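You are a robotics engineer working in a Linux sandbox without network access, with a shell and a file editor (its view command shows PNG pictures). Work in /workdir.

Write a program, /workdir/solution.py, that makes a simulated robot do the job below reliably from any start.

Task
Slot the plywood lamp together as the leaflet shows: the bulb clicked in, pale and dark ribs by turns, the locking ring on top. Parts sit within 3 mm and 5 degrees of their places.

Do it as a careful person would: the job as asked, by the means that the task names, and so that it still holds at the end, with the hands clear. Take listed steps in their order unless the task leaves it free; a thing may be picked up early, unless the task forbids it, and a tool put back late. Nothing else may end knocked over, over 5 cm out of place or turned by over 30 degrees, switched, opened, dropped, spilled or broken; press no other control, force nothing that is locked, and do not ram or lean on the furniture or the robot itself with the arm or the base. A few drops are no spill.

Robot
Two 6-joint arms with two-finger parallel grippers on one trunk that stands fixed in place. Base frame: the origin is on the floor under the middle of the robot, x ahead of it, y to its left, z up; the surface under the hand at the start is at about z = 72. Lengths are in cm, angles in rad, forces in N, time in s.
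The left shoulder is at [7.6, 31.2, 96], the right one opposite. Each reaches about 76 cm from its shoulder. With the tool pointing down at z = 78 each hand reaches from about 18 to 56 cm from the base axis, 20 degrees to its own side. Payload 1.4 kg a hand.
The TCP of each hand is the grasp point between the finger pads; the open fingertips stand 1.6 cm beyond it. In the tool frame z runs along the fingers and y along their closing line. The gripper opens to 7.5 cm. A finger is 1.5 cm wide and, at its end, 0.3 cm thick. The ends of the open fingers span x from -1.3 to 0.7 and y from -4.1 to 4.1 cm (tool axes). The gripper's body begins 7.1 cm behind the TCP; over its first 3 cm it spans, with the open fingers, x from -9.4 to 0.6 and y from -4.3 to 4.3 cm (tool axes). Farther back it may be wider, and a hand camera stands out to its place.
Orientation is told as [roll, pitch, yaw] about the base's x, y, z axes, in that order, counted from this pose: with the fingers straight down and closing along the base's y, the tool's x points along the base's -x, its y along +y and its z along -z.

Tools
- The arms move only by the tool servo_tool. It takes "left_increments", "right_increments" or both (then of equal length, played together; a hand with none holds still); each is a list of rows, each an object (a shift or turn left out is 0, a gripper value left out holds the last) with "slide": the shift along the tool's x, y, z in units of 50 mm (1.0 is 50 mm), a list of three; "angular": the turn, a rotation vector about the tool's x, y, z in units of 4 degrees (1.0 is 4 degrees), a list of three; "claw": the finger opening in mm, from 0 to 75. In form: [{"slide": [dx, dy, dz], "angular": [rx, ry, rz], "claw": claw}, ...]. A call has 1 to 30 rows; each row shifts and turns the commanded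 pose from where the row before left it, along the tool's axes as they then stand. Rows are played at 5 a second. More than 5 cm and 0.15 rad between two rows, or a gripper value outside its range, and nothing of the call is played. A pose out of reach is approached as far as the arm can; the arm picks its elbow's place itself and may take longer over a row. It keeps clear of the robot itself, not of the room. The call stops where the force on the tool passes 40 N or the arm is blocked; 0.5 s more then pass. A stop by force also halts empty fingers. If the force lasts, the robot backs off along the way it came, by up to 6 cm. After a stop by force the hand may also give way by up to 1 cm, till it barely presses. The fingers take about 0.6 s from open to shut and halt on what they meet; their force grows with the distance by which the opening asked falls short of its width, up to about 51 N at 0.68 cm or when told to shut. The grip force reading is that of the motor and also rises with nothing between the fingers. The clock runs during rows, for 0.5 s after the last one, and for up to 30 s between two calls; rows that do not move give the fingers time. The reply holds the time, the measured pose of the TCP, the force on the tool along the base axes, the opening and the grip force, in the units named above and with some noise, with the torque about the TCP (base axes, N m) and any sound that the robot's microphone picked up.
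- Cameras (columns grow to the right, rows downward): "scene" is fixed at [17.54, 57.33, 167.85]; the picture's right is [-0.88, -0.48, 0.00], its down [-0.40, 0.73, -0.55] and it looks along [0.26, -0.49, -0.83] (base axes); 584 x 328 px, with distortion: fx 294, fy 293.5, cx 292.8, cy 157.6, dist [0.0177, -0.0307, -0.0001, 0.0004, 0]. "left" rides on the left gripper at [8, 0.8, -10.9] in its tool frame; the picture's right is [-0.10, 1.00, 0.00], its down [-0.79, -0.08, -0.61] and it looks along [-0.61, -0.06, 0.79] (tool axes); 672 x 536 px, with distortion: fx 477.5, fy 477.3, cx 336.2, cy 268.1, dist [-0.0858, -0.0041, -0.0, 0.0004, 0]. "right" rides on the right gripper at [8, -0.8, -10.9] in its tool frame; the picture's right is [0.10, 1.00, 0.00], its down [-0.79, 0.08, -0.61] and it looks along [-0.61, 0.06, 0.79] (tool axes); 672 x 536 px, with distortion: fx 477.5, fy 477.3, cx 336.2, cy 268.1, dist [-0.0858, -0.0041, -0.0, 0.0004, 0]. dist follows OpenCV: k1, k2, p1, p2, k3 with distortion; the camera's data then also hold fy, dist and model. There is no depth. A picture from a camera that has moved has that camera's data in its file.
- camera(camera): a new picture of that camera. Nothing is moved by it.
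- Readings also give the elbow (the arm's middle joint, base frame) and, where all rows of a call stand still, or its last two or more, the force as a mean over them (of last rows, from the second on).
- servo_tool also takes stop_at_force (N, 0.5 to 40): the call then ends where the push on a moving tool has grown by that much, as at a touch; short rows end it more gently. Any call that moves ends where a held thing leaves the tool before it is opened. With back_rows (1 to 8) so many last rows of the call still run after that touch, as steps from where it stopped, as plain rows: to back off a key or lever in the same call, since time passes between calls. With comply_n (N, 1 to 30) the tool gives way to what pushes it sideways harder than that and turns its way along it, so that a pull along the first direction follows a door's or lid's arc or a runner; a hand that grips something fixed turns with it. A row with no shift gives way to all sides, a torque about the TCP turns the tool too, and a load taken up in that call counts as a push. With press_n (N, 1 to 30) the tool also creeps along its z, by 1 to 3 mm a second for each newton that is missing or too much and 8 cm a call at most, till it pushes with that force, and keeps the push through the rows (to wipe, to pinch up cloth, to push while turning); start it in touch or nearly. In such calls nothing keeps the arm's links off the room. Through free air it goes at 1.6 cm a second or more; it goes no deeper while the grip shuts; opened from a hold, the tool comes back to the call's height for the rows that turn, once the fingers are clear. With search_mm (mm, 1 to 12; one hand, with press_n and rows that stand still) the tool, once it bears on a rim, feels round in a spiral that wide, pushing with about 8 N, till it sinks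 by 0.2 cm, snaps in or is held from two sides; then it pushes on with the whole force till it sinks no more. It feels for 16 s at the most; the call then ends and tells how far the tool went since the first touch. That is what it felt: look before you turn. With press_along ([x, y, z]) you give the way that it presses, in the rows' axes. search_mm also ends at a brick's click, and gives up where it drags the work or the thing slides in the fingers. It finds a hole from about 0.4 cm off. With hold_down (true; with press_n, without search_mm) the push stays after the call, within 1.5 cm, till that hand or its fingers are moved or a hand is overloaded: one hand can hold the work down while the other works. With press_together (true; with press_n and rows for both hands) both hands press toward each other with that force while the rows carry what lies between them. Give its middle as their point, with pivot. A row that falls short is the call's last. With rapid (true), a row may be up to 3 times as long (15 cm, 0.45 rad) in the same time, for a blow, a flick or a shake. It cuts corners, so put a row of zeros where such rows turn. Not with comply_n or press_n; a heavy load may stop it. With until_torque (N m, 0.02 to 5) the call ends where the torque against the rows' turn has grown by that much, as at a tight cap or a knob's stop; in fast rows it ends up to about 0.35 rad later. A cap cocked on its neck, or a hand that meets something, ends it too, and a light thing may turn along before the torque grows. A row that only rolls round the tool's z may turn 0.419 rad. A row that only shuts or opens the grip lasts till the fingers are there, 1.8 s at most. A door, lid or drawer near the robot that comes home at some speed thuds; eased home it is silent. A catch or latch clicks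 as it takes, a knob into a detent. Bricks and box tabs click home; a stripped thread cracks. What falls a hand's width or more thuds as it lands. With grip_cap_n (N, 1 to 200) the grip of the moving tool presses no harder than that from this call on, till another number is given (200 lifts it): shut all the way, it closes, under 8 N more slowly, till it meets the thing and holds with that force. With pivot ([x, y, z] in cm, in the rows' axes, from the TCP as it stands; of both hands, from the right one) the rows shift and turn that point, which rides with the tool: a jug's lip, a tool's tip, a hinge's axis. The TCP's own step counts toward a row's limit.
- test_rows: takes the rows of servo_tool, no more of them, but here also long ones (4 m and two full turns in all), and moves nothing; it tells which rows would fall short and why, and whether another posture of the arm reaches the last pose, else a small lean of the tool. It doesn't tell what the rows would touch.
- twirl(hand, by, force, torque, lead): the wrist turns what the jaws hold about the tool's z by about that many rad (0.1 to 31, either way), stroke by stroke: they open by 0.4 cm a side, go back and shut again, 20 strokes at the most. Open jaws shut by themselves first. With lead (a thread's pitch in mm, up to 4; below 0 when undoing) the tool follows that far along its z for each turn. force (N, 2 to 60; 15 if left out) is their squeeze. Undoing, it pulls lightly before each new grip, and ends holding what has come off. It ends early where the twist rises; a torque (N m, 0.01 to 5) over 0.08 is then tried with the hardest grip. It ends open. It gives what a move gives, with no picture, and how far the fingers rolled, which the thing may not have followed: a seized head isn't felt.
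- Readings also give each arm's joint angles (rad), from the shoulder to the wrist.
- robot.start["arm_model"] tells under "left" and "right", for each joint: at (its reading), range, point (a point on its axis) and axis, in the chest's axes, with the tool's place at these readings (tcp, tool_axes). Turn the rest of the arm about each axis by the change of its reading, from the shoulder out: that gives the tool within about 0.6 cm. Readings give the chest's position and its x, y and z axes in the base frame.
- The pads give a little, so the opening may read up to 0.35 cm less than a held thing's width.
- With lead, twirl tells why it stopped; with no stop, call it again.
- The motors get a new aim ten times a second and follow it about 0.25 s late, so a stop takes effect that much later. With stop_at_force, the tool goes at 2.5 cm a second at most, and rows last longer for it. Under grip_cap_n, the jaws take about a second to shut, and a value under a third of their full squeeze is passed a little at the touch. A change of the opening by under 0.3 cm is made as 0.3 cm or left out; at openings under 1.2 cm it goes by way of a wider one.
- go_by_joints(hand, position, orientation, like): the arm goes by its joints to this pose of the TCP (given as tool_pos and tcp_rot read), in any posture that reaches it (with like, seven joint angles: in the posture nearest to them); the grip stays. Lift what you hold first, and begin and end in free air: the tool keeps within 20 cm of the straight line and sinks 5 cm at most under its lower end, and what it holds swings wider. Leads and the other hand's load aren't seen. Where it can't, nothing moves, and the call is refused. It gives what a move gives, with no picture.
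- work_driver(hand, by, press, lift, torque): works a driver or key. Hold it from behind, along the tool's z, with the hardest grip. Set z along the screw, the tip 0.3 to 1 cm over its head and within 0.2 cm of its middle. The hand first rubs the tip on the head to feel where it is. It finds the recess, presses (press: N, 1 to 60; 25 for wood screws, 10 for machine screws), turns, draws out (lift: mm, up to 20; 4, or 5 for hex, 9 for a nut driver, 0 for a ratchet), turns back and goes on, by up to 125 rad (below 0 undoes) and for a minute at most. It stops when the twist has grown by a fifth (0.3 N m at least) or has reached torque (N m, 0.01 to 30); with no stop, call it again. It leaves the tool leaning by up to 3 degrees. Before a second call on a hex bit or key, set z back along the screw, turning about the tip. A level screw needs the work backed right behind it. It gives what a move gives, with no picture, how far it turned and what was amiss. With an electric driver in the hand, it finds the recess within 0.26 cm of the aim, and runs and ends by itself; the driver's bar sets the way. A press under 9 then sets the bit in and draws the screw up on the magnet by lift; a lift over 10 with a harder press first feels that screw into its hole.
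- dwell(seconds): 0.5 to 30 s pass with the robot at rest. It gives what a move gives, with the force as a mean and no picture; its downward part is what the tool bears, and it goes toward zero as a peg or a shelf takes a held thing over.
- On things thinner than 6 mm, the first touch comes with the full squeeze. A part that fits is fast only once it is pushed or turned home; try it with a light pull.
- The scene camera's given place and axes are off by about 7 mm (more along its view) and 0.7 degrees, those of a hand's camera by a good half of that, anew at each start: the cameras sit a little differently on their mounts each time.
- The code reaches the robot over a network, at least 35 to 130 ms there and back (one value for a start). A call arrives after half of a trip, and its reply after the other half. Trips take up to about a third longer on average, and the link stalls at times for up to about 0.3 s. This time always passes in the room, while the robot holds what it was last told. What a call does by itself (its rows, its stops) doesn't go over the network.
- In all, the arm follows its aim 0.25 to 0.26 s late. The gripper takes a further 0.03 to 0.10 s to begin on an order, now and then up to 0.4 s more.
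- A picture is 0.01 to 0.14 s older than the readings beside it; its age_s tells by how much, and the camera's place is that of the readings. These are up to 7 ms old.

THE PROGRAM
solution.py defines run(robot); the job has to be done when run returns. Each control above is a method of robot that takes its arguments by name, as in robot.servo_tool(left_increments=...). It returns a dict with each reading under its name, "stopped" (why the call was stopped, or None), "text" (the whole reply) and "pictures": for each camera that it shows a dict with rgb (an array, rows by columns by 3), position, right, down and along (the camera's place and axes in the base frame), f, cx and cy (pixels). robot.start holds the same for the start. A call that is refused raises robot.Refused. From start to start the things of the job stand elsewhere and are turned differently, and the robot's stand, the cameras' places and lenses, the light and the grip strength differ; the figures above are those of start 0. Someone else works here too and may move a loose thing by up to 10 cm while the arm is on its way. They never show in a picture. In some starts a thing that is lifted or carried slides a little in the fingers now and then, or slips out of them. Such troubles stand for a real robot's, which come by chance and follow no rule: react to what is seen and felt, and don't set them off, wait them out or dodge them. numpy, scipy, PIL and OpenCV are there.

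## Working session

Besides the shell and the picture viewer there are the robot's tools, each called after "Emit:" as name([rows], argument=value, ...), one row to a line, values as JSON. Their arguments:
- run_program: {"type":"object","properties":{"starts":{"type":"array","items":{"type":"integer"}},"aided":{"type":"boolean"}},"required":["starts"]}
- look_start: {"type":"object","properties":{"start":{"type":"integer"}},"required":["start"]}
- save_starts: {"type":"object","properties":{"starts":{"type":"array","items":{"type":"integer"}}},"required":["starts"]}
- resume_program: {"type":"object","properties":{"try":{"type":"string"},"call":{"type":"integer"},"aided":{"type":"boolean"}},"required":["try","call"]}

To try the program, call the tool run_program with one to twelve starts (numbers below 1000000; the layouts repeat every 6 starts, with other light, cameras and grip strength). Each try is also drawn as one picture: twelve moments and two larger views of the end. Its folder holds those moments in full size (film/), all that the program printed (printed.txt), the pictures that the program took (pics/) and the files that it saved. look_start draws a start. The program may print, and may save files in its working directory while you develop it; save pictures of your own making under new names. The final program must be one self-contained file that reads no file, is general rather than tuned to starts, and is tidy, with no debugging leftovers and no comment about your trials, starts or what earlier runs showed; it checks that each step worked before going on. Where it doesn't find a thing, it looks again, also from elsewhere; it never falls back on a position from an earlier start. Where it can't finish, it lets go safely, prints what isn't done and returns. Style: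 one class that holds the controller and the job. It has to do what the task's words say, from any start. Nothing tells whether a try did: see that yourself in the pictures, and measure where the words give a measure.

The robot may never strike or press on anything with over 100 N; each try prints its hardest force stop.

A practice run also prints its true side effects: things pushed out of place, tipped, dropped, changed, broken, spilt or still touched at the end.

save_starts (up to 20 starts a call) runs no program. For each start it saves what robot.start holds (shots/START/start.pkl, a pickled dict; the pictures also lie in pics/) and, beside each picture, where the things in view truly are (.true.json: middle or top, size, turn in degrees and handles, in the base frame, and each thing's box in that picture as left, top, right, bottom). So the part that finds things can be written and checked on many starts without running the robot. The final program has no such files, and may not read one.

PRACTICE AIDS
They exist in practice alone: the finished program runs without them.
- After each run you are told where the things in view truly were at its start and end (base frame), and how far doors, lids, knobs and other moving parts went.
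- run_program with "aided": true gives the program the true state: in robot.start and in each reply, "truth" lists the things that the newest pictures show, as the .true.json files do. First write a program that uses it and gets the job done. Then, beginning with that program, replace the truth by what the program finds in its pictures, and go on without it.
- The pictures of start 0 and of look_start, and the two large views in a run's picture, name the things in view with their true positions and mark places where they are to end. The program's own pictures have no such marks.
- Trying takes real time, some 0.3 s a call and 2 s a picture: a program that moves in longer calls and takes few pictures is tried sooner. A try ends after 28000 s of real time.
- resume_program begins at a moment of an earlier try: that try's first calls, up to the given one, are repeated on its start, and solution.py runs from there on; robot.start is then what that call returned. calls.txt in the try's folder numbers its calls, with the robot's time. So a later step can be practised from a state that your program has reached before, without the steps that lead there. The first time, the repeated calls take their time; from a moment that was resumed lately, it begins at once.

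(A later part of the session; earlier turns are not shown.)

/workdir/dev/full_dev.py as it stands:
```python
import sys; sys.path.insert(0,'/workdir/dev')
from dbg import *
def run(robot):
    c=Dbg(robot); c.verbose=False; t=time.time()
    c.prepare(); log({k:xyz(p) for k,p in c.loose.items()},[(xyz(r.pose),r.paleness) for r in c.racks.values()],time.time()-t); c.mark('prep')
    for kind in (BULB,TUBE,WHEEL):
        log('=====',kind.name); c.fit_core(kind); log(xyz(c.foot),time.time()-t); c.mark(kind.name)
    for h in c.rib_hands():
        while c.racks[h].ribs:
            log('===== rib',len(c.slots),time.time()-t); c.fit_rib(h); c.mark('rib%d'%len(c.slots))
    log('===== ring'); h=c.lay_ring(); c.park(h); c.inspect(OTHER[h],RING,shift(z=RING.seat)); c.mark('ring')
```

```bash
cd /workdir; grep -v "^    >" runs/023_start2/log.txt | grep -v "locate.*r 50" | sed -n '/rib 4/,$p' | cut -c1-150 | grep -v "locate outline"; echo;  grep -v "^    >" runs/023_start3/log.txt | grep -v "locate.*r 50" | cut -c1-250
```

```text
===== rib 4 556.9800314903259
  grasp rib 331 yaw 17 [-0.27 -0.06 -0.07 -0.03 -0.14 -0.12] 0.32
   measure rib 335 [-0.1   0.04 -0.1  -0.    0.26  0.12] 131 0.71 in foot [ 2.45  0.81  3.09 -0.19  0.15 -0.09] ('TRUE', [34.4, 1.6, 85.6], 155.0, 0)
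   wheel [ 0.02  0.12 15.25 -0.09  0.18  4.25] 130 0.97 notch [ 5.91  0.55 15.23]
   measure rib 341 [-0.01  0.    0.03 -0.    0.06 -0.03] 116 0.65 in foot [ 0.04 -0.13  2.41 -2.09  0.    0.47] ('TRUE', [36.9, 1.1, 84.9], 156.0, 2)
   wheel [ 0.    0.1  15.25 -0.05  0.22  3.28] 118 0.88 notch [ 5.89  0.43 15.23]
   seek rib True
   measure rib 352 [-0.01 -0.   -0.04  0.04 -0.08  0.02] 98 0.73 in foot [-0.02  0.01 -0.   -1.61  0.38 -0.27] ('TRUE', [36.9, 1.1, 82.5], 155.0, 2)
  swing 5 calls from [ 44.63  -3.43  74.4  123.11] target [44.  -4.  74.4 62. ] got [44.51 -3.37 74.4  63.99]
MARK rib5 call 360
===== rib 5 648.7888195514679
  grasp rib 372 yaw 17 [-0.15 -0.05 -0.06 -0.04 -0.16 -0.07] 0.32
   measure rib 376 [-0.41  0.01 -0.21 -0.06  1.05  0.08] 144 0.72 in foot [ 2.07  0.51  2.73 -0.27  0.69 -0.02] ('TRUE', [34.8, 1.8, 85.2], 156.0, 1)
   wheel [ 0.05  0.11 15.25 -0.04  0.22  3.6 ] 121 0.97 notch [ 5.94  0.48 15.23]
   measure rib 382 [-0.07  0.03  0.02 -0.02  0.18 -0.02] 127 0.68 in foot [ 0.13 -0.09  2.35 -2.03  0.3   0.09] ('TRUE', [36.7, 1.3, 84.8], 156.0, 2)
   wheel [ 0.05  0.1  15.26  0.03  0.27  3.31] 110 0.88 notch [ 5.94  0.44 15.23]
   seek rib True
   measure rib 395 [ 0.   -0.01  0.02  0.06  0.1   0.01] 100 0.73 in foot [-0.01  0.   -0.   -1.53  0.29  0.13] ('TRUE', [36.8, 1.2, 82.5], 156.0, 2)
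  swing 4 calls from [44.6  -3.21 74.4  63.69] target [44.   0.5 74.4 28. ] got [43.46 -0.37 74.4  26.56]
MARK rib6 call 402
===== rib 6 739.7144618034363
  grasp rib 415 yaw 17 [-0.01 -0.04 -0.    0.1   0.02 -0.23] 0.32
   measure rib 419 [ 0.05 -0.09 -0.    0.24 -0.03  0.09] 104 0.73 in foot [ 3.01 -0.33  2.8   0.17  0.14  0.52] ('TRUE', [33.3, -3.5, 85.2], -151.0, 0
   wheel [ 0.   -0.1  15.28  0.1   0.01  0.76] 98 0.95 notch [ 5.9  -0.02 15.28]
   locate <lambda> 424 r 1.2 [ 0.2  -0.05  0.09 -0.09  0.17 -0.29] 97 0.68
   measure rib 425 [-0.03  0.11 -0.09 -0.01  0.07 -0.04] 76 0.63 in foot [ 0.19 -0.08  2.26 -0.01  0.05  0.02] ('TRUE', [35.9, -2.5, 84.8], -152.0, 0)
   wheel [ 0.   -0.05 15.24  0.16  0.06  0.17] 90 0.88 notch [ 5.9  -0.04 15.23]
   seek rib True
   locate <lambda> 435 r 1.2 [ 0.13  0.01  0.08 -0.04  0.15 -0.17] 102 0.78
   measure rib 436 [ 0.13 -0.02  0.16 -0.01 -0.77  0.02] 52 0.7 in foot [ 0.09 -0.02  0.2   0.01 -0.79  0.3 ] ('TRUE', [36.2, -2.4, 82.5], -151.0, 0)
   locate <lambda> 441 r 2.5 [ 0.32  0.04  0.04  0.14 -0.21  0.36] 102 0.77
  swing 5 calls from [43.66 -0.16 74.4  26.47] target [44.  -3.  74.4 88. ] got [44.32 -2.96 74.4  88.36]
MARK rib7 call 444
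===== rib 7 835.3647668361664
  grasp rib 457 yaw 18 [ 0.   -0.06 -0.01  0.12  0.06 -0.17] 0.32
   locate <lambda> 461 r 1.2 [-0.15  0.1  -0.12  0.07  0.16  0.57] 177 0.79
   measure rib 461 [ 0.06  0.03 -0.05  0.19  0.04  0.05] 113 0.78 in foot [ 2.77 -0.7   3.1   0.07  0.14  0.81] ('TRUE', [34.3, -6.3, 85.6], -149.0, 0
   wheel [ 0.03 -0.15 15.25  0.14  0.2  -0.38] 92 0.93 notch [ 5.93 -0.19 15.23]
   locate <lambda> 466 r 1.2 [ 0.15 -0.08  0.03 -0.27  0.   -0.55] 101 0.78
   locate <lambda> 467 r 1.2 [-0.15  0.07 -0.12  0.02  0.18  0.51] 169 0.76
   measure rib 467 [ 0.    0.01 -0.02  0.03 -0.05  0.  ] 73 0.61 in foot [ 0.14  0.06  2.46  0.62  0.16 -0.08] ('TRUE', [37.0, -5.6, 85.0], -150.0, 1)
   wheel [ 0.03 -0.11 15.23  0.15  0.3  -0.73] 84 0.85 notch [ 5.93 -0.18 15.2 ]
   seek rib True
   locate <lambda> 477 r 1.2 [ 0.01  0.1   0.05 -0.24 -0.04 -0.4 ] 94 0.72
   locate <lambda> 478 r 1.2 [-0.02 -0.09 -0.1  -0.    0.23  0.36] 168 0.78
   measure rib 478 [ 0.07 -0.03  0.14 -0.03 -0.24 -0.08] 51 0.63 in foot [ 0.06  0.03  0.12  0.48 -0.02  0.08] ('TRUE', [37.1, -5.5, 82.5], -150.0, 1)
  swing 5 calls from [44.42 -3.18 74.4  88.2 ] target [ 44.   -4.   74.4 148. ] got [ 44.59  -4.17  74.4  147.28]
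MARK rib8 call 486
===== rib 8 927.7735750675201
  grasp rib 498 yaw 18 [-0.01 -0.06  0.02 -0.09 -0.1  -0.04] 0.32
   locate <lambda> 501 r 1.2 [ 0.27 -0.27  0.01 -0.29 -0.07 -0.37] 129 0.78
   locate <lambda> 502 r 1.2 [-0.19  0.07 -0.14 -0.01  0.41  0.34] 184 0.79
   measure rib 502 [-0.   -0.01 -0.11 -0.01  0.37  0.04] 111 0.76 in foot [ 2.71 -0.53  2.95 -0.27  0.5   0.43] ('TRUE', [34.7, -7.5, 85.5], -150.0, 0
   wheel [ 0.09 -0.17 15.24  0.28  0.42 -2.05] 88 0.93 notch [ 5.98 -0.38 15.2 ]
   locate <lambda> 507 r 1.2 [ 0.16 -0.11  0.02 -0.36 -0.06 -0.49] 96 0.74
   locate <lambda> 508 r 1.2 [-0.17  0.12 -0.11 -0.05  0.42  0.45] 176 0.77
   measure rib 508 [ 0.04  0.03  0.05 -0.03 -0.03  0.06] 77 0.64 in foot [ 0.19  0.1   2.45  1.59 -0.09 -0.22] ('TRUE', [37.1, -6.5, 84.9], -151.0, 2)
   wheel [ 0.07 -0.14 15.22  0.21  0.53 -2.75] 82 0.85 notch [ 5.97 -0.43 15.17]
   seek rib True
   locate <lambda> 518 r 1.2 [ 0.06  0.04  0.02 -0.27  0.02 -0.25] 99 0.74
   locate <lambda> 519 r 1.2 [-0.06 -0.04 -0.11 -0.07  0.37  0.29] 172 0.76
   measure rib 519 [ 0.06 -0.03  0.05 -0.04 -0.57  0.01] 56 0.71 in foot [ 0.05  0.02  0.09  0.72 -0.08 -0.05] ('TRUE', [37.3, -6.5, 82.5], -151.0, 1)
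   locate <lambda> 524 r 2.5 [ 0.17 -0.28 -0.01  0.18 -0.18 -0.6 ] 97 0.75
  swing 5 calls from [ 44.66  -4.36  74.4  147.25] target [  44.    -4.    74.4 -152. ] got [  44.17   -4.28   74.4  -152.6 ]
MARK rib9 call 527
===== rib 9 1012.3805973529816
  grasp rib 539 yaw 18 [-0.12 -0.04 -0.05 -0.    0.17 -0.03] 0.32
   locate <lambda> 542 r 1.2 [ 0.26 -0.31  0.02 -0.23 -0.03 -0.36] 123 0.75
   locate <lambda> 543 r 1.2 [-0.17  0.1  -0.14  0.03  0.34  0.37] 174 0.75
   measure rib 543 [ 0.08  0.   -0.09  0.04  0.1   0.  ] 105 0.75 in foot [ 2.84 -0.57  2.97  0.04 -0.05  0.33] ('TRUE', [34.2, -7.6, 85.5], -151.0, 1
   wheel [ 0.07 -0.17 15.25  0.2   0.37 -0.61] 86 0.88 notch [ 5.97 -0.23 15.22]
   locate <lambda> 548 r 1.2 [ 0.16 -0.08  0.02 -0.27 -0.   -0.43] 96 0.74
   locate <lambda> 550 r 1.2 [-0.13  0.07 -0.05 -0.21  0.38  0.38] 173 0.74
   measure rib 550 [ 0.   -0.   -0.01 -0.02  0.09  0.03] 78 0.64 in foot [ 0.22  0.02  2.39  0.87  0.03 -0.01] ('TRUE', [36.7, -6.7, 84.9], -151.0, 1)
   wheel [ 0.07 -0.13 15.23  0.08  0.56 -1.27] 78 0.85 notch [ 5.97 -0.26 15.17]
   seek rib True
   locate <lambda> 560 r 1.2 [ 0.1  -0.01  0.04 -0.24 -0.02 -0.29] 96 0.73
   locate <lambda> 561 r 1.2 [-0.09  0.02 -0.06 -0.14  0.36  0.31] 177 0.77
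   measure rib 561 [ 0.1  -0.02  0.09 -0.   -0.88 -0.03] 56 0.75 in foot [ 0.08  0.04  0.12  0.67 -0.44  0.18] ('TRUE', [36.9, -6.7, 82.5], -151.0, 1)
   locate <lambda> 566 r 2.5 [ 0.29 -0.31 -0.02  0.2  -0.18 -1.02] 98 0.77
  swing 5 calls from [  44.29   -4.49   74.4  -152.62] target [ 44.   -4.   74.4 -92. ] got [ 44.29  -4.31  74.4  -93.02]
MARK rib10 call 569
===== rib 10 1099.607167005539
  grasp rib 581 yaw 18 [ 0.06 -0.07 -0.06 -0.03  0.38  0.05] 0.32
   locate <lambda> 584 r 1.2 [ 0.22 -0.28  0.02 -0.33 -0.06 -0.35] 125 0.76
   locate <lambda> 585 r 1.2 [-0.11  0.12 -0.05  0.01  0.24  0.52] 154 0.74
   measure rib 585 [ 0.    0.01 -0.03 -0.01  0.17 -0.02] 113 0.73 in foot [ 2.5  -0.36  3.23 -0.04  0.41  0.33] ('TRUE', [34.6, -7.6, 85.7], -151.0, 0
   wheel [ 0.03 -0.15 15.2   0.23  0.28 -0.29] 77 0.9 notch [ 5.93 -0.17 15.17]
   locate <lambda> 590 r 1.2 [ 0.12 -0.11  0.02 -0.34 -0.04 -0.57] 100 0.71
   locate <lambda> 591 r 1.2 [-0.14  0.12 -0.01 -0.12  0.38  0.46] 147 0.72
   measure rib 591 [-0.03  0.02 -0.11 -0.02  0.1   0.01] 75 0.62 in foot [0.21 0.   2.23 0.83 0.09 0.19] ('TRUE', [36.8, -6.7, 84.8], -151.0, 1)
   wheel [ 0.06 -0.1  15.16  0.2   0.54 -1.16] 70 0.83 notch [ 5.96 -0.22 15.11]
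   seek rib True
   locate <lambda> 601 r 1.2 [ 0.04 -0.01  0.05 -0.28 -0.03 -0.26] 102 0.74
   locate <lambda> 602 r 1.2 [-0.04  0.01 -0.03 -0.04  0.3   0.35] 146 0.72
   measure rib 602 [ 0.08  0.02  0.2  -0.04 -0.36  0.03] 55 0.72 in foot [ 0.04  0.02  0.1   0.15 -0.13 -0.21] ('TRUE', [37.0, -6.7, 82.5], -151.0, 0)
   locate <lambda> 607 r 2.5 [ 0.81 -0.51  0.02  0.2  -0.29 -2.45] 107 0.78
  swing 5 calls from [ 44.38  -4.47  74.4  -92.87] target [ 44.   -4.   74.4 -32. ] got [ 44.81  -4.51  74.4  -34.45]
MARK rib11 call 610
===== rib 11 1179.2985117435455
  grasp rib 622 yaw 18 [-0.06 -0.1  -0.    0.3  -0.27 -0.01] 0.32
   locate <lambda> 626 r 1.2 [ 0.17 -0.14  0.02 -0.22 -0.09 -0.27] 116 0.75
   locate <lambda> 627 r 1.2 [-0.04 -0.08 -0.1   0.12  0.01  0.48] 138 0.79
   measure rib 627 [-0.25  0.06 -0.24  0.25  0.56 -0.22] 122 0.74 in foot [ 2.45 -0.41  2.65  0.34  0.2   0.19] ('TRUE', [35.0, -7.5, 85.1], -153.0, 0
   wheel [ 0.03 -0.22 15.27  0.23  0.07 -0.85] 67 0.89 notch [ 5.93 -0.31 15.26]
   locate <lambda> 632 r 1.2 [ 0.07 -0.05  0.05 -0.34 -0.02 -0.69] 102 0.72
   locate <lambda> 633 r 1.2 [-0.07  0.04 -0.1  -0.06  0.09  0.57] 132 0.76
   measure rib 633 [-0.01  0.05  0.01 -0.01  0.08  0.03] 80 0.71 in foot [ 0.36  0.02  2.16  1.39 -0.05  0.1 ] ('TRUE', [37.0, -6.7, 84.7], -153.0, 2)
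   wheel [ 0.03 -0.14 15.25  0.13  0.27 -2.09] 59 0.78 notch None
   locate <lambda> 636 r 1.2 [-0.11  0.04 -0.11 -0.04  0.08  0.52] 139 0.79
   measure rib 636 [-0.01  0.   -0.    0.    0.01  0.  ] 121 0.73 in foot [ 2.64 -0.4   2.84  1.48 -0.3  -0.29] ('TRUE', [34.9, -7.3, 85.3], -153.0, 2
   wheel [ 0.05 -0.22 15.3   0.06  0.21 -2.14] 67 0.88 notch [ 5.94 -0.44 15.28]
   locate <lambda> 641 r 1.2 [ 0.07 -0.07  0.05 -0.29  0.06 -0.65] 98 0.7
   locate <lambda> 642 r 1.2 [-0.07  0.07 -0.12 -0.02  0.07  0.6 ] 138 0.8
   measure rib 642 [ 0.06  0.02  0.02 -0.   -0.17 -0.02] 81 0.72 in foot [ 0.35  0.04  2.31  1.76 -0.26  0.15] ('TRUE', [37.1, -6.6, 84.8], -153.0, 2)
   wheel [ 0.02 -0.14 15.26  0.2   0.22 -2.89] 60 0.8 notch [ 5.91 -0.44 15.24]
   seek rib True
   locate <lambda> 652 r 1.2 [ 0.01  0.04  0.03 -0.34 -0.05 -0.46] 101 0.69
   locate <lambda> 653 r 1.2 [-0.01 -0.04 -0.11 -0.06  0.11  0.43] 138 0.78
   measure rib 653 [-0.1  -0.03 -0.2  -0.03  0.34  0.03] 62 0.75 in foot [-0.06  0.07 -0.23  1.42  0.49 -0.06] ('TRUE', [37.4, -6.6, 82.5], -153.0, 1)
   locate <lambda> 657 r 2.5 [ 0.95 -0.54 -0.03 -0.09 -0.28 -1.98] 103 0.7
  swing 4 calls from [ 44.96  -4.74  74.4  -34.41] target [44.14 -4.23 74.4   5.16] got [45.09 -4.77 74.4   3.18]
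MARK rib12 call 660
===== ring
  grasp ring 673 yaw -82 None 3.4
  grasp ring 685 yaw -82 None 3.44
  grasp ring 697 yaw -82 None 3.44
  grasp ring 709 yaw -83 None 3.44

{'bulb': array([ 32.42, -19.64,  71.96,  -0.  ,   0.  ]), 'tube': array([ 57.54, -10.12,  87.88,   0.  ,   0.3 ]), 'wheel': array([ 38.43, -30.81,  73.33,  -2.4 ,   0.13]), 'ring': array([39.56, 23.9 , 73.47,  0.  ,  0.13])} [(array([ 62.21,  23.57, 
MARK prep call 36
===== bulb
  grasp bulb 50 yaw 21 [-0.03 -0.03 -0.01 -0.05  0.06  0.15] 2.69
   measure bulb 54 [-0.21 -0.15  0.11 -0.46  0.62  0.  ] 42 0.93 in foot [ 0.01 -0.47  2.96 -0.24  0.22 -0.85] 
   measure bulb 59 [-0.06  0.05  0.03 -0.59  0.65 -0.  ] 41 0.93 in foot [ 0.06  0.08  0.84 -0.82  0.6   0.35] 
   seek bulb True
  67  r at [40.45 -5.08 75.68] lag [ 2.89  2.04  4.61  3.79 -6.01  0.09] F [-0.3, -0.1, 18.5] w 2.69  ['heard: snap']
   locate <lambda> 75 r 1.2 [-0.29  0.8  -0.07  0.28 -0.09 -0.41] 12 0.06
  inspect bulb 75 [ 0.01 -0.   -0.05 -0.31  0.35 -0.  ]
[40.91 -4.55 74.4  -6.01  0.  ] 123.42732238769531
MARK bulb call 76
===== tube
  not reachable right [  44.72  -14.16   95.   -158.92   25.  ]
  not reachable right [  40.29  -15.87   99.12 -158.92   25.  ]
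  not reachable right [  38.46   -6.93   97.81 -158.92   25.  ]
  not reachable right [  44.94  -23.72   97.81 -158.92   25.  ]
```

```bash
cd /workdir && ls dev && wc -l dev/p*.py dev/dbg.py dev/full_dev.py
```

```text
__pycache__
build.sh
ctl.py
dbg.py
ed.py
full_dev.py
kin.py
lamp.py
meas.py
mont.py
p1_geom.py
p2_vision.py
p3_parts.py
p4_ctl.py
p5_job.py
vis.py
  164 dev/p1_geom.py
  197 dev/p2_vision.py
  288 dev/p3_parts.py
  227 dev/p4_ctl.py
  412 dev/p5_job.py
  136 dev/dbg.py
   11 dev/full_dev.py
 1435 total
```

```bash
cd /workdir && cat dev/p1_geom.py dev/p2_vision.py
```

```text
from types import SimpleNamespace

import cv2
import numpy as np
from scipy.ndimage import map_coordinates
from scipy.optimize import least_squares
from scipy.spatial import ConvexHull
from scipy.spatial.transform import Rotation

HANDS = ("left", "right")
OTHER = {"left": "right", "right": "left"}
SIDE = {"left": 1, "right": -1}
JOINTS = [0, 1, 3, 4, 5, 6]  # the third of the seven readings is a dummy
STIFFNESS = np.array([80.0, 80, 80, 15, 12, 12])  # of the joints, N m per rad
EX, EY, EZ = np.eye(3)
TOOL_DOWN = np.diag([-1.0, 1.0, -1.0])
TABLE = 72.0
CLEAR = 95.0  # an empty hand at this height passes over every part
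WORK_X = 44.0  # how far ahead of the robot the lamp stands while it is built
WORK_BEARING = 152.0  # from the lamp to the slot that the left hand fills; mirrored for the right

# ------------------------------------------------------------------ poses (4 x 4, cm)


def turn(vector):
    """Rotation matrix of a rotation vector."""
    return cv2.Rodrigues(np.asarray(vector, float))[0]


def pose_of(place=(0, 0, 0), axes=None):
    pose = np.eye(4)
    pose[:3, 3] = place
    if axes is not None:
        pose[:3, :3] = axes
    return pose


def shift(x=0.0, y=0.0, z=0.0):
    return pose_of((x, y, z))


def spin(degrees, axis=EZ):
    return pose_of(axes=turn(np.radians(degrees) * axis))


def tool_at(place, yaw=0.0, tilt=0.0):
    """Tool pose whose fingers point down and, by `tilt` degrees, toward the bearing `yaw`."""
    return pose_of(place) @ spin(yaw) @ spin(-tilt, EY) @ pose_of(axes=TOOL_DOWN)


def inverse(pose):
    return pose_of(-pose[:3, :3].T @ pose[:3, 3], pose[:3, :3].T)


def carry(pose, points):
    return np.asarray(points, float) @ pose[:3, :3].T + pose[:3, 3]


def step_of(vector):
    """Pose of a shift and a rotation vector, six numbers in all."""
    return pose_of(vector[:3], turn(vector[3:]))


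def gap(start, end):
    """The six numbers that lead from one pose to another, in the first one's axes."""
    relative = inverse(start) @ end
    return np.r_[relative[:3, 3], Rotation.from_matrix(relative[:3, :3]).as_rotvec()]


def between(start, end, share):
    return start @ step_of(gap(start, end) * share)


def bearing(vector):
    return np.degrees(np.arctan2(vector[1], vector[0]))


def heading(degrees):
    return np.array([np.cos(np.radians(degrees)), np.sin(np.radians(degrees)), 0.0])


def wrap(degrees, period=360.0):
    return (degrees + period / 2) % period - period / 2


def upright(pose, height=None):
    """The same place and heading with the z axis vertical."""
    place = np.r_[pose[:2, 3], pose[2, 3] if height is None else height]
    return pose_of(place) @ spin(bearing(pose[:2, 0] + [pose[1, 1], -pose[0, 1]]))


def raised(pose, height=CLEAR):
    return shift(z=max(0.0, height - pose[2, 3])) @ pose


def lean_of(pose):
    """Angle between a pose's z axis and the vertical (degrees)."""
    return np.degrees(np.arccos(np.clip(pose[2, 2], -1, 1)))


def clearance(solids, points):
    """About how far the nearest of the points lies from convex solids (negative: inside)."""
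    points = np.c_[points, np.ones(len(points))]
    return min((points @ ConvexHull(solid).equations.T).max(1).min() for solid in solids)


def square(axes):
    """The rotation matrix nearest to rounded axes."""
    left, _, right = np.linalg.svd(axes)
    return left @ right


# ------------------------------------------------------------------ arm kinematics


def chain_of(start, hand):
    model = start["arm_model"][hand]
    chest = pose_of(start["chest position"], square(np.array(start["chest axes"]).T))
    axes = np.array(model["axis"])[JOINTS] @ chest[:3, :3].T
    return SimpleNamespace(
        zero=np.array(model["at"])[JOINTS], limits=np.array(model["range"])[JOINTS],
        points=carry(chest, np.array(model["point"])[JOINTS]),
        axes=axes / np.linalg.norm(axes, axis=1)[:, None],
        tool=chest @ pose_of(model["tcp"], square(np.array(model["tool_axes"]).T)))


def forward(chain, joints):
    """Tool pose, and a point on and the direction of each joint's axis."""
    rotation, offset = np.eye(3), np.zeros(3)
    points, axes = np.zeros((2, 6, 3))
    for i in range(6):
        points[i], axes[i] = rotation @ chain.points[i] + offset, rotation @ chain.axes[i]
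        bend = turn(axes[i] * (joints[i] - chain.zero[i]))
        rotation, offset = bend @ rotation, bend @ (offset - points[i]) + points[i]
    return pose_of(offset, rotation) @ chain.tool, points, axes


def solve_joints(chain, goal, joints=(0, 0.6, 1.3, 0.9, 1.57, 0)):
    """Joint angles for a tool pose and their least distance from a limit (negative: out of reach)."""
    joints = np.array(joints, float)
    weights = np.array([1, 1, 1, 20, 20, 20])
    for _ in range(50):
        pose, points, axes = forward(chain, joints)
        error = (gap(pose, goal).reshape(2, 3) @ pose[:3, :3].T).ravel() * weights
        if error @ error < 1e-6:
            break
        jacobian = np.c_[np.cross(axes, pose[:3, 3] - points), axes].T * weights[:, None]
        change = np.linalg.solve(jacobian.T @ jacobian + 0.3 * np.eye(6), jacobian.T @ error)
        joints += change * min(1.0, 0.4 / np.abs(change).max())
        joints[2] = max(joints[2], 0.0)
    margin = np.minimum(joints - chain.limits[:, 0], chain.limits[:, 1] - joints).min()
    return joints, margin if error @ error < 0.01 else -1.0


def flex(chain, joints, faults):
    """True tool pose in the frame of the read one, from six joint offsets and four sags."""
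    pose, points, axes = forward(chain, joints)
    hand = 0.75 * points[5] + 0.25 * pose[:3, 3]
    masses = np.array([[0, 0, 0], [1, 0.8, 1], [1, 0.8, 0], [1, 0, 0], [1, 0, 0], [0, 0, 0]])
    levers = masses @ np.array([hand, points[3], points[2]]) - masses.sum(1)[:, None] * points
    torques = levers[:, 0] * axes[:, 1] - levers[:, 1] * axes[:, 0]
    sag = np.r_[0, faults[6:] / [100, 50, 10, 10], 0] * torques
    return inverse(pose) @ forward(chain, joints + faults[:6] + sag)[0]


# ------------------------------------------------------------------ pictures and edge fitting
# An outline is an array with one row per edge point: place (3), tangent (3), the direction
# toward the brighter or warmer side (3), and which of the following the edge shows in.

BRIGHT, WARM, EITHER, PALE = range(4)  # brighter, warmer, any change, brighter or warmer
GRIPPER_ROW = 425  # the gripper's body covers the picture from this row on


def camera_pose(picture):
    return pose_of(picture["position"], square(np.array([picture[k] for k in ("right", "down", "along")]).T))


def view_of(picture):
    rgb = picture["rgb"].astype(np.float32)
    grey = cv2.GaussianBlur(cv2.cvtColor(rgb, cv2.COLOR_RGB2GRAY), (0, 0), 0.6)
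    warm = 250 * (0.7 * rgb[..., 0] + 0.3 * rgb[..., 1] - rgb[..., 2]) / (rgb.max(2) + 60)
    return SimpleNamespace(
        rgb=rgb, layers=(grey, cv2.GaussianBlur(warm, (0, 0), 0.9)), told=camera_pose(picture),
        lens=np.array([[picture["f"], 0, picture["cx"]], [0, picture["fy"], picture["cy"]], [0, 0, 1.0]]),
        dist=np.array(picture["dist"], float), free=np.ones(grey.shape, np.uint8), responses=None)


def pixels(view, points):
    """Pixels of points given in the camera's frame."""
    depth = np.maximum(points[..., 2], 0.5)
    x, y = points[..., 0] / depth, points[..., 1] / depth
    k1, k2, p1, p2, k3 = view.dist
    rr = np.minimum(x * x + y * y, 2.0)
    gain = 1 + rr * (k1 + rr * (k2 + rr * k3))
    u = x * gain + 2 * p1 * x * y + p2 * (rr + 2 * x * x)
    v = y * gain + 2 * p2 * x * y + p1 * (rr + 2 * y * y)
    return np.stack([view.lens[0, 0] * u + view.lens[0, 2], view.lens[1, 1] * v + view.lens[1, 2]], -1)


def project(view, points):
    return pixels(view, carry(inverse(view.pose), points))


def is_free(view, uv):
    """Which pixels lie in the picture and are not known to be covered."""
    height, width = view.free.shape
    u = np.clip(uv[..., 0] + 0.5, 0, width - 1).astype(int)
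    v = np.clip(uv[..., 1] + 0.5, 0, height - 1).astype(int)
    return (view.free[v, u] > 0) & (u > 2) & (v > 2) & (u < width - 3) & (v < height - 3)


def shades(view, layer, points):
    """A layer's values where points show; 0 where they do not."""
    uv = project(view, points)
    return map_coordinates(view.layers[layer], uv.T[::-1], order=1) * is_free(view, uv)


def covered(view, solids, margin=3):
    """A copy of the view with convex solids (arrays of points) marked as covering it."""
    free = view.free.copy()
    for solid in solids:
        points = carry(inverse(view.pose), solid)
        if points[:, 2].min() > 1:
            hull = cv2.convexHull(np.clip(pixels(view, points), -3000, 3000).astype(np.int32))
            cv2.fillConvexPoly(free, hull, 0)
            cv2.polylines(free, [hull], True, 0, 2 * margin + 1)
    return SimpleNamespace(**{**vars(view), "free": free})


def line(start, end, count, side, layer=BRIGHT):
    start, end = np.array(start, float), np.array(end, float)
    share = (np.arange(count)[:, None] + 0.7) / (count + 0.4)
    rest = np.r_[(end - start) / np.linalg.norm(end - start), side, layer]
    return np.c_[start + share * (end - start), np.tile(rest, (count, 1))]


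def arc(radius, height, degrees, outward, layer=BRIGHT):
    """Points of a level circle; `outward` is 1 if the outside is the brighter side, else -1."""
    angles = np.radians(np.asarray(degrees, float))
    out = np.c_[np.cos(angles), np.sin(angles), 0 * angles]
    return np.c_[radius * out + height * EZ, np.cross(EZ, out), outward * out, np.full(len(out), layer)]


def any_edge(outline):
    """The same outline, whichever of its sides is the brighter."""
    return np.c_[outline[:, :9], np.full(len(outline), EITHER)]


def placed(pose, outline):
    axes = pose[:3, :3].T
    return np.c_[carry(pose, outline[:, :3]), outline[:, 3:6] @ axes, outline[:, 6:9] @ axes, outline[:, 9]]


def draw(view, outline, relative):
    """Pixels and unit normals (toward the brighter side) of an outline posed in the camera's frame."""
    axes = relative[:3, :3].T
    points = carry(relative, outline[:, :3])
    uv = pixels(view, points)
    along = pixels(view, points + 0.01 * outline[:, 3:6] @ axes) - uv
    aside = pixels(view, points + 0.01 * outline[:, 6:9] @ axes) - uv
    normal = along[..., ::-1] * [1, -1] / (np.linalg.norm(along, axis=-1, keepdims=True) + 1e-9)
    return uv, normal * np.where((normal * aside).sum(-1, keepdims=True) < 0, -1, 1)


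def find_edges(view, outline, relative, reach):
    """For the outline's visible points, the nearest fitting edges within `reach` pixels."""
    uv, normal = draw(view, outline, relative)
    seen = is_free(view, uv)
    outline, uv, normal = outline[seen], uv[seen], normal[seen]
    offsets = np.arange(-reach - 1.0, reach + 1.1, 0.5)
    spots = uv[:, None] + offsets[:, None] * normal[:, None]
    grey, warm = (map_coordinates(layer, [spots[..., 1], spots[..., 0]], order=1, mode="nearest")
                  for layer in view.layers)
    grey, warm = grey[:, 2:] - grey[:, :-2], warm[:, 2:] - warm[:, :-2]
    slope = np.choose(outline[:, 9:].astype(int), [grey, warm, np.hypot(grey, warm), np.maximum(grey, warm)])
    before, middle, after = slope[:, :-2], slope[:, 1:-1], slope[:, 2:]
    peaks = (middle >= before) & (middle > after) & (middle > 3.5) & is_free(view, spots[:, 2:-2])
    merit = np.where(peaks, np.sqrt(np.abs(middle)) * np.exp(-0.7 * (offsets[2:-2] / reach) ** 2), 0)
    best = np.arange(len(uv)), merit.argmax(1)
    bend = np.minimum(before[best] - 2 * middle[best] + after[best], -1e-6)
    offset = offsets[2:-2][best[1]] + 0.5 * np.clip(0.5 * (before[best] - after[best]) / bend, -0.5, 0.5)
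    found = merit[best] > 0
    return SimpleNamespace(points=outline[found, :3], normal=normal[found], seen=len(uv),
                           target=(uv + offset[:, None] * normal)[found])


def fit(views, outline_of, guess, slack, reaches=(8, 5, 3, 2)):
    """Refine a thing's pose until its outline lies on the edges of the pictures.

    `outline_of(eye)` gives the outline as seen from a place in the thing's frame; `slack` says how
    far the pose may differ from the guess (x, y, z in cm, then turns about them in degrees)."""
    stiffness = np.diag(1 / (np.array(slack) * np.r_[1, 1, 1, np.radians([1, 1, 1])]) ** 2)
    pose = guess
    for reach in reaches:
        marks = [find_edges(view, outline_of((inverse(pose) @ view.pose)[:3, 3]), inverse(view.pose) @ pose, reach)
                 for view in views]
        for _ in range(4):
            rows, misses = [], []
            for view, mark in zip(views, marks):
                relative = inverse(view.pose) @ pose
                points = carry(relative, mark.points)
                uv = pixels(view, points)
                pull = np.stack([((pixels(view, points + 1e-3 * axis) - uv) * mark.normal).sum(1) / 1e-3
                                 for axis in relative[:3, :3].T], 1)
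                rows.append(np.c_[pull, np.cross(mark.points, pull)])
                misses.append(((mark.target - uv) * mark.normal).sum(1))
            rows, misses = np.vstack(rows), np.concatenate(misses)
            scale = 0.2 * reach + 0.1
            weights = 1 / (1 + (misses / scale) ** 2) / (scale + 0.3) ** 2
            normal_matrix = rows.T @ (weights[:, None] * rows) + stiffness
            change = rows.T @ (weights * misses) + stiffness @ gap(pose, guess)
            pose = pose @ step_of(np.linalg.solve(normal_matrix, change))
    hits, seen = int((np.abs(misses) < 1.0).sum()), sum(mark.seen for mark in marks)
    return SimpleNamespace(pose=pose, hits=hits, seen=seen, share=hits / max(seen, 1))


def edge_responses(view):
    """For each kind of edge and 16 directions: how clearly such an edge shows near each pixel."""
    if view.responses is None:
        slopes = [cv2.resize(np.dstack(np.gradient(cv2.GaussianBlur(layer, (0, 0), 0.7))[::-1]), None, fx=0.5,
                             fy=0.5, interpolation=cv2.INTER_AREA) for layer in view.layers]
        maps = np.zeros((4, 16) + slopes[0].shape[:2], np.float32)
        for layer, slope in enumerate(slopes):
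            strength = np.linalg.norm(slope, axis=2) + 1e-6
            for k in range(16):
                agreement = np.maximum(slope @ heading(22.5 * k)[:2] / strength, 0) ** 8
                near = cv2.dilate((agreement * np.clip(strength / 4 - 0.3, 0, 1)).astype(np.float32), np.ones((3, 3)))
                maps[layer, k] = cv2.GaussianBlur(near, (0, 0), 0.7)
        maps[PALE] = maps[:2].max(0)
        maps[EITHER] = np.maximum(maps[PALE], np.roll(maps[PALE], 8, 0))
        view.responses = maps
    return view.responses


def search(view, outline_of, middle, radius, yaws=(0,), pitch=0.35, count=3):
    """The likeliest few poses of a thing within `radius` of the pose `middle`, turned by one of `yaws`."""
    maps = edge_responses(view)
    steps = pitch * np.arange(-(radius // pitch), radius // pitch + 1)
    spots = np.stack(np.meshgrid(steps, steps, [0.0]), -1).reshape(-1, 3)
    spots = spots[np.linalg.norm(spots, axis=1) <= radius]
    to_camera = inverse(view.pose) @ middle
    seen_at = carry(to_camera, spots)
    spots = spots[(np.abs(seen_at[:, :2]) < 0.8 * seen_at[:, 2:] + 8).all(1)]
    tiles = np.round(spots[:, :2] / 7) @ [1000, 1]
    found = []
    for tile in np.unique(tiles):
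        group = spots[tiles == tile]
        centre = group.mean(0)
        offsets = ((group - centre) @ to_camera[:3, :3].T).astype(np.float32)
        for yaw in yaws:
            relative = to_camera @ pose_of(centre) @ spin(yaw)
            outline = outline_of(inverse(relative)[:3, 3])
            outline = outline[np.linspace(0, len(outline) - 1, min(len(outline), 80)).astype(int)]
            normal = draw(view, outline, relative)[1]
            direction = np.round(np.arctan2(normal[:, 1], normal[:, 0]) * 8 / np.pi).astype(int) % 16
            uv = pixels(view, carry(relative, outline[:, :3]).astype(np.float32) + offsets[:, None])
            seen = is_free(view, uv)
            u, v = (np.where(seen, uv[..., k] / 2, 0).astype(int) for k in (0, 1))
            score = (maps[outline[:, 9].astype(int), direction, v, u] * seen).sum(1) / (seen.sum(1) + 0.3 * len(outline))
            found.append((score.max(), middle @ pose_of(group[score.argmax()]) @ spin(yaw)))
    return [pose for _, pose in sorted(found, key=lambda item: -item[0])[:count]]
```

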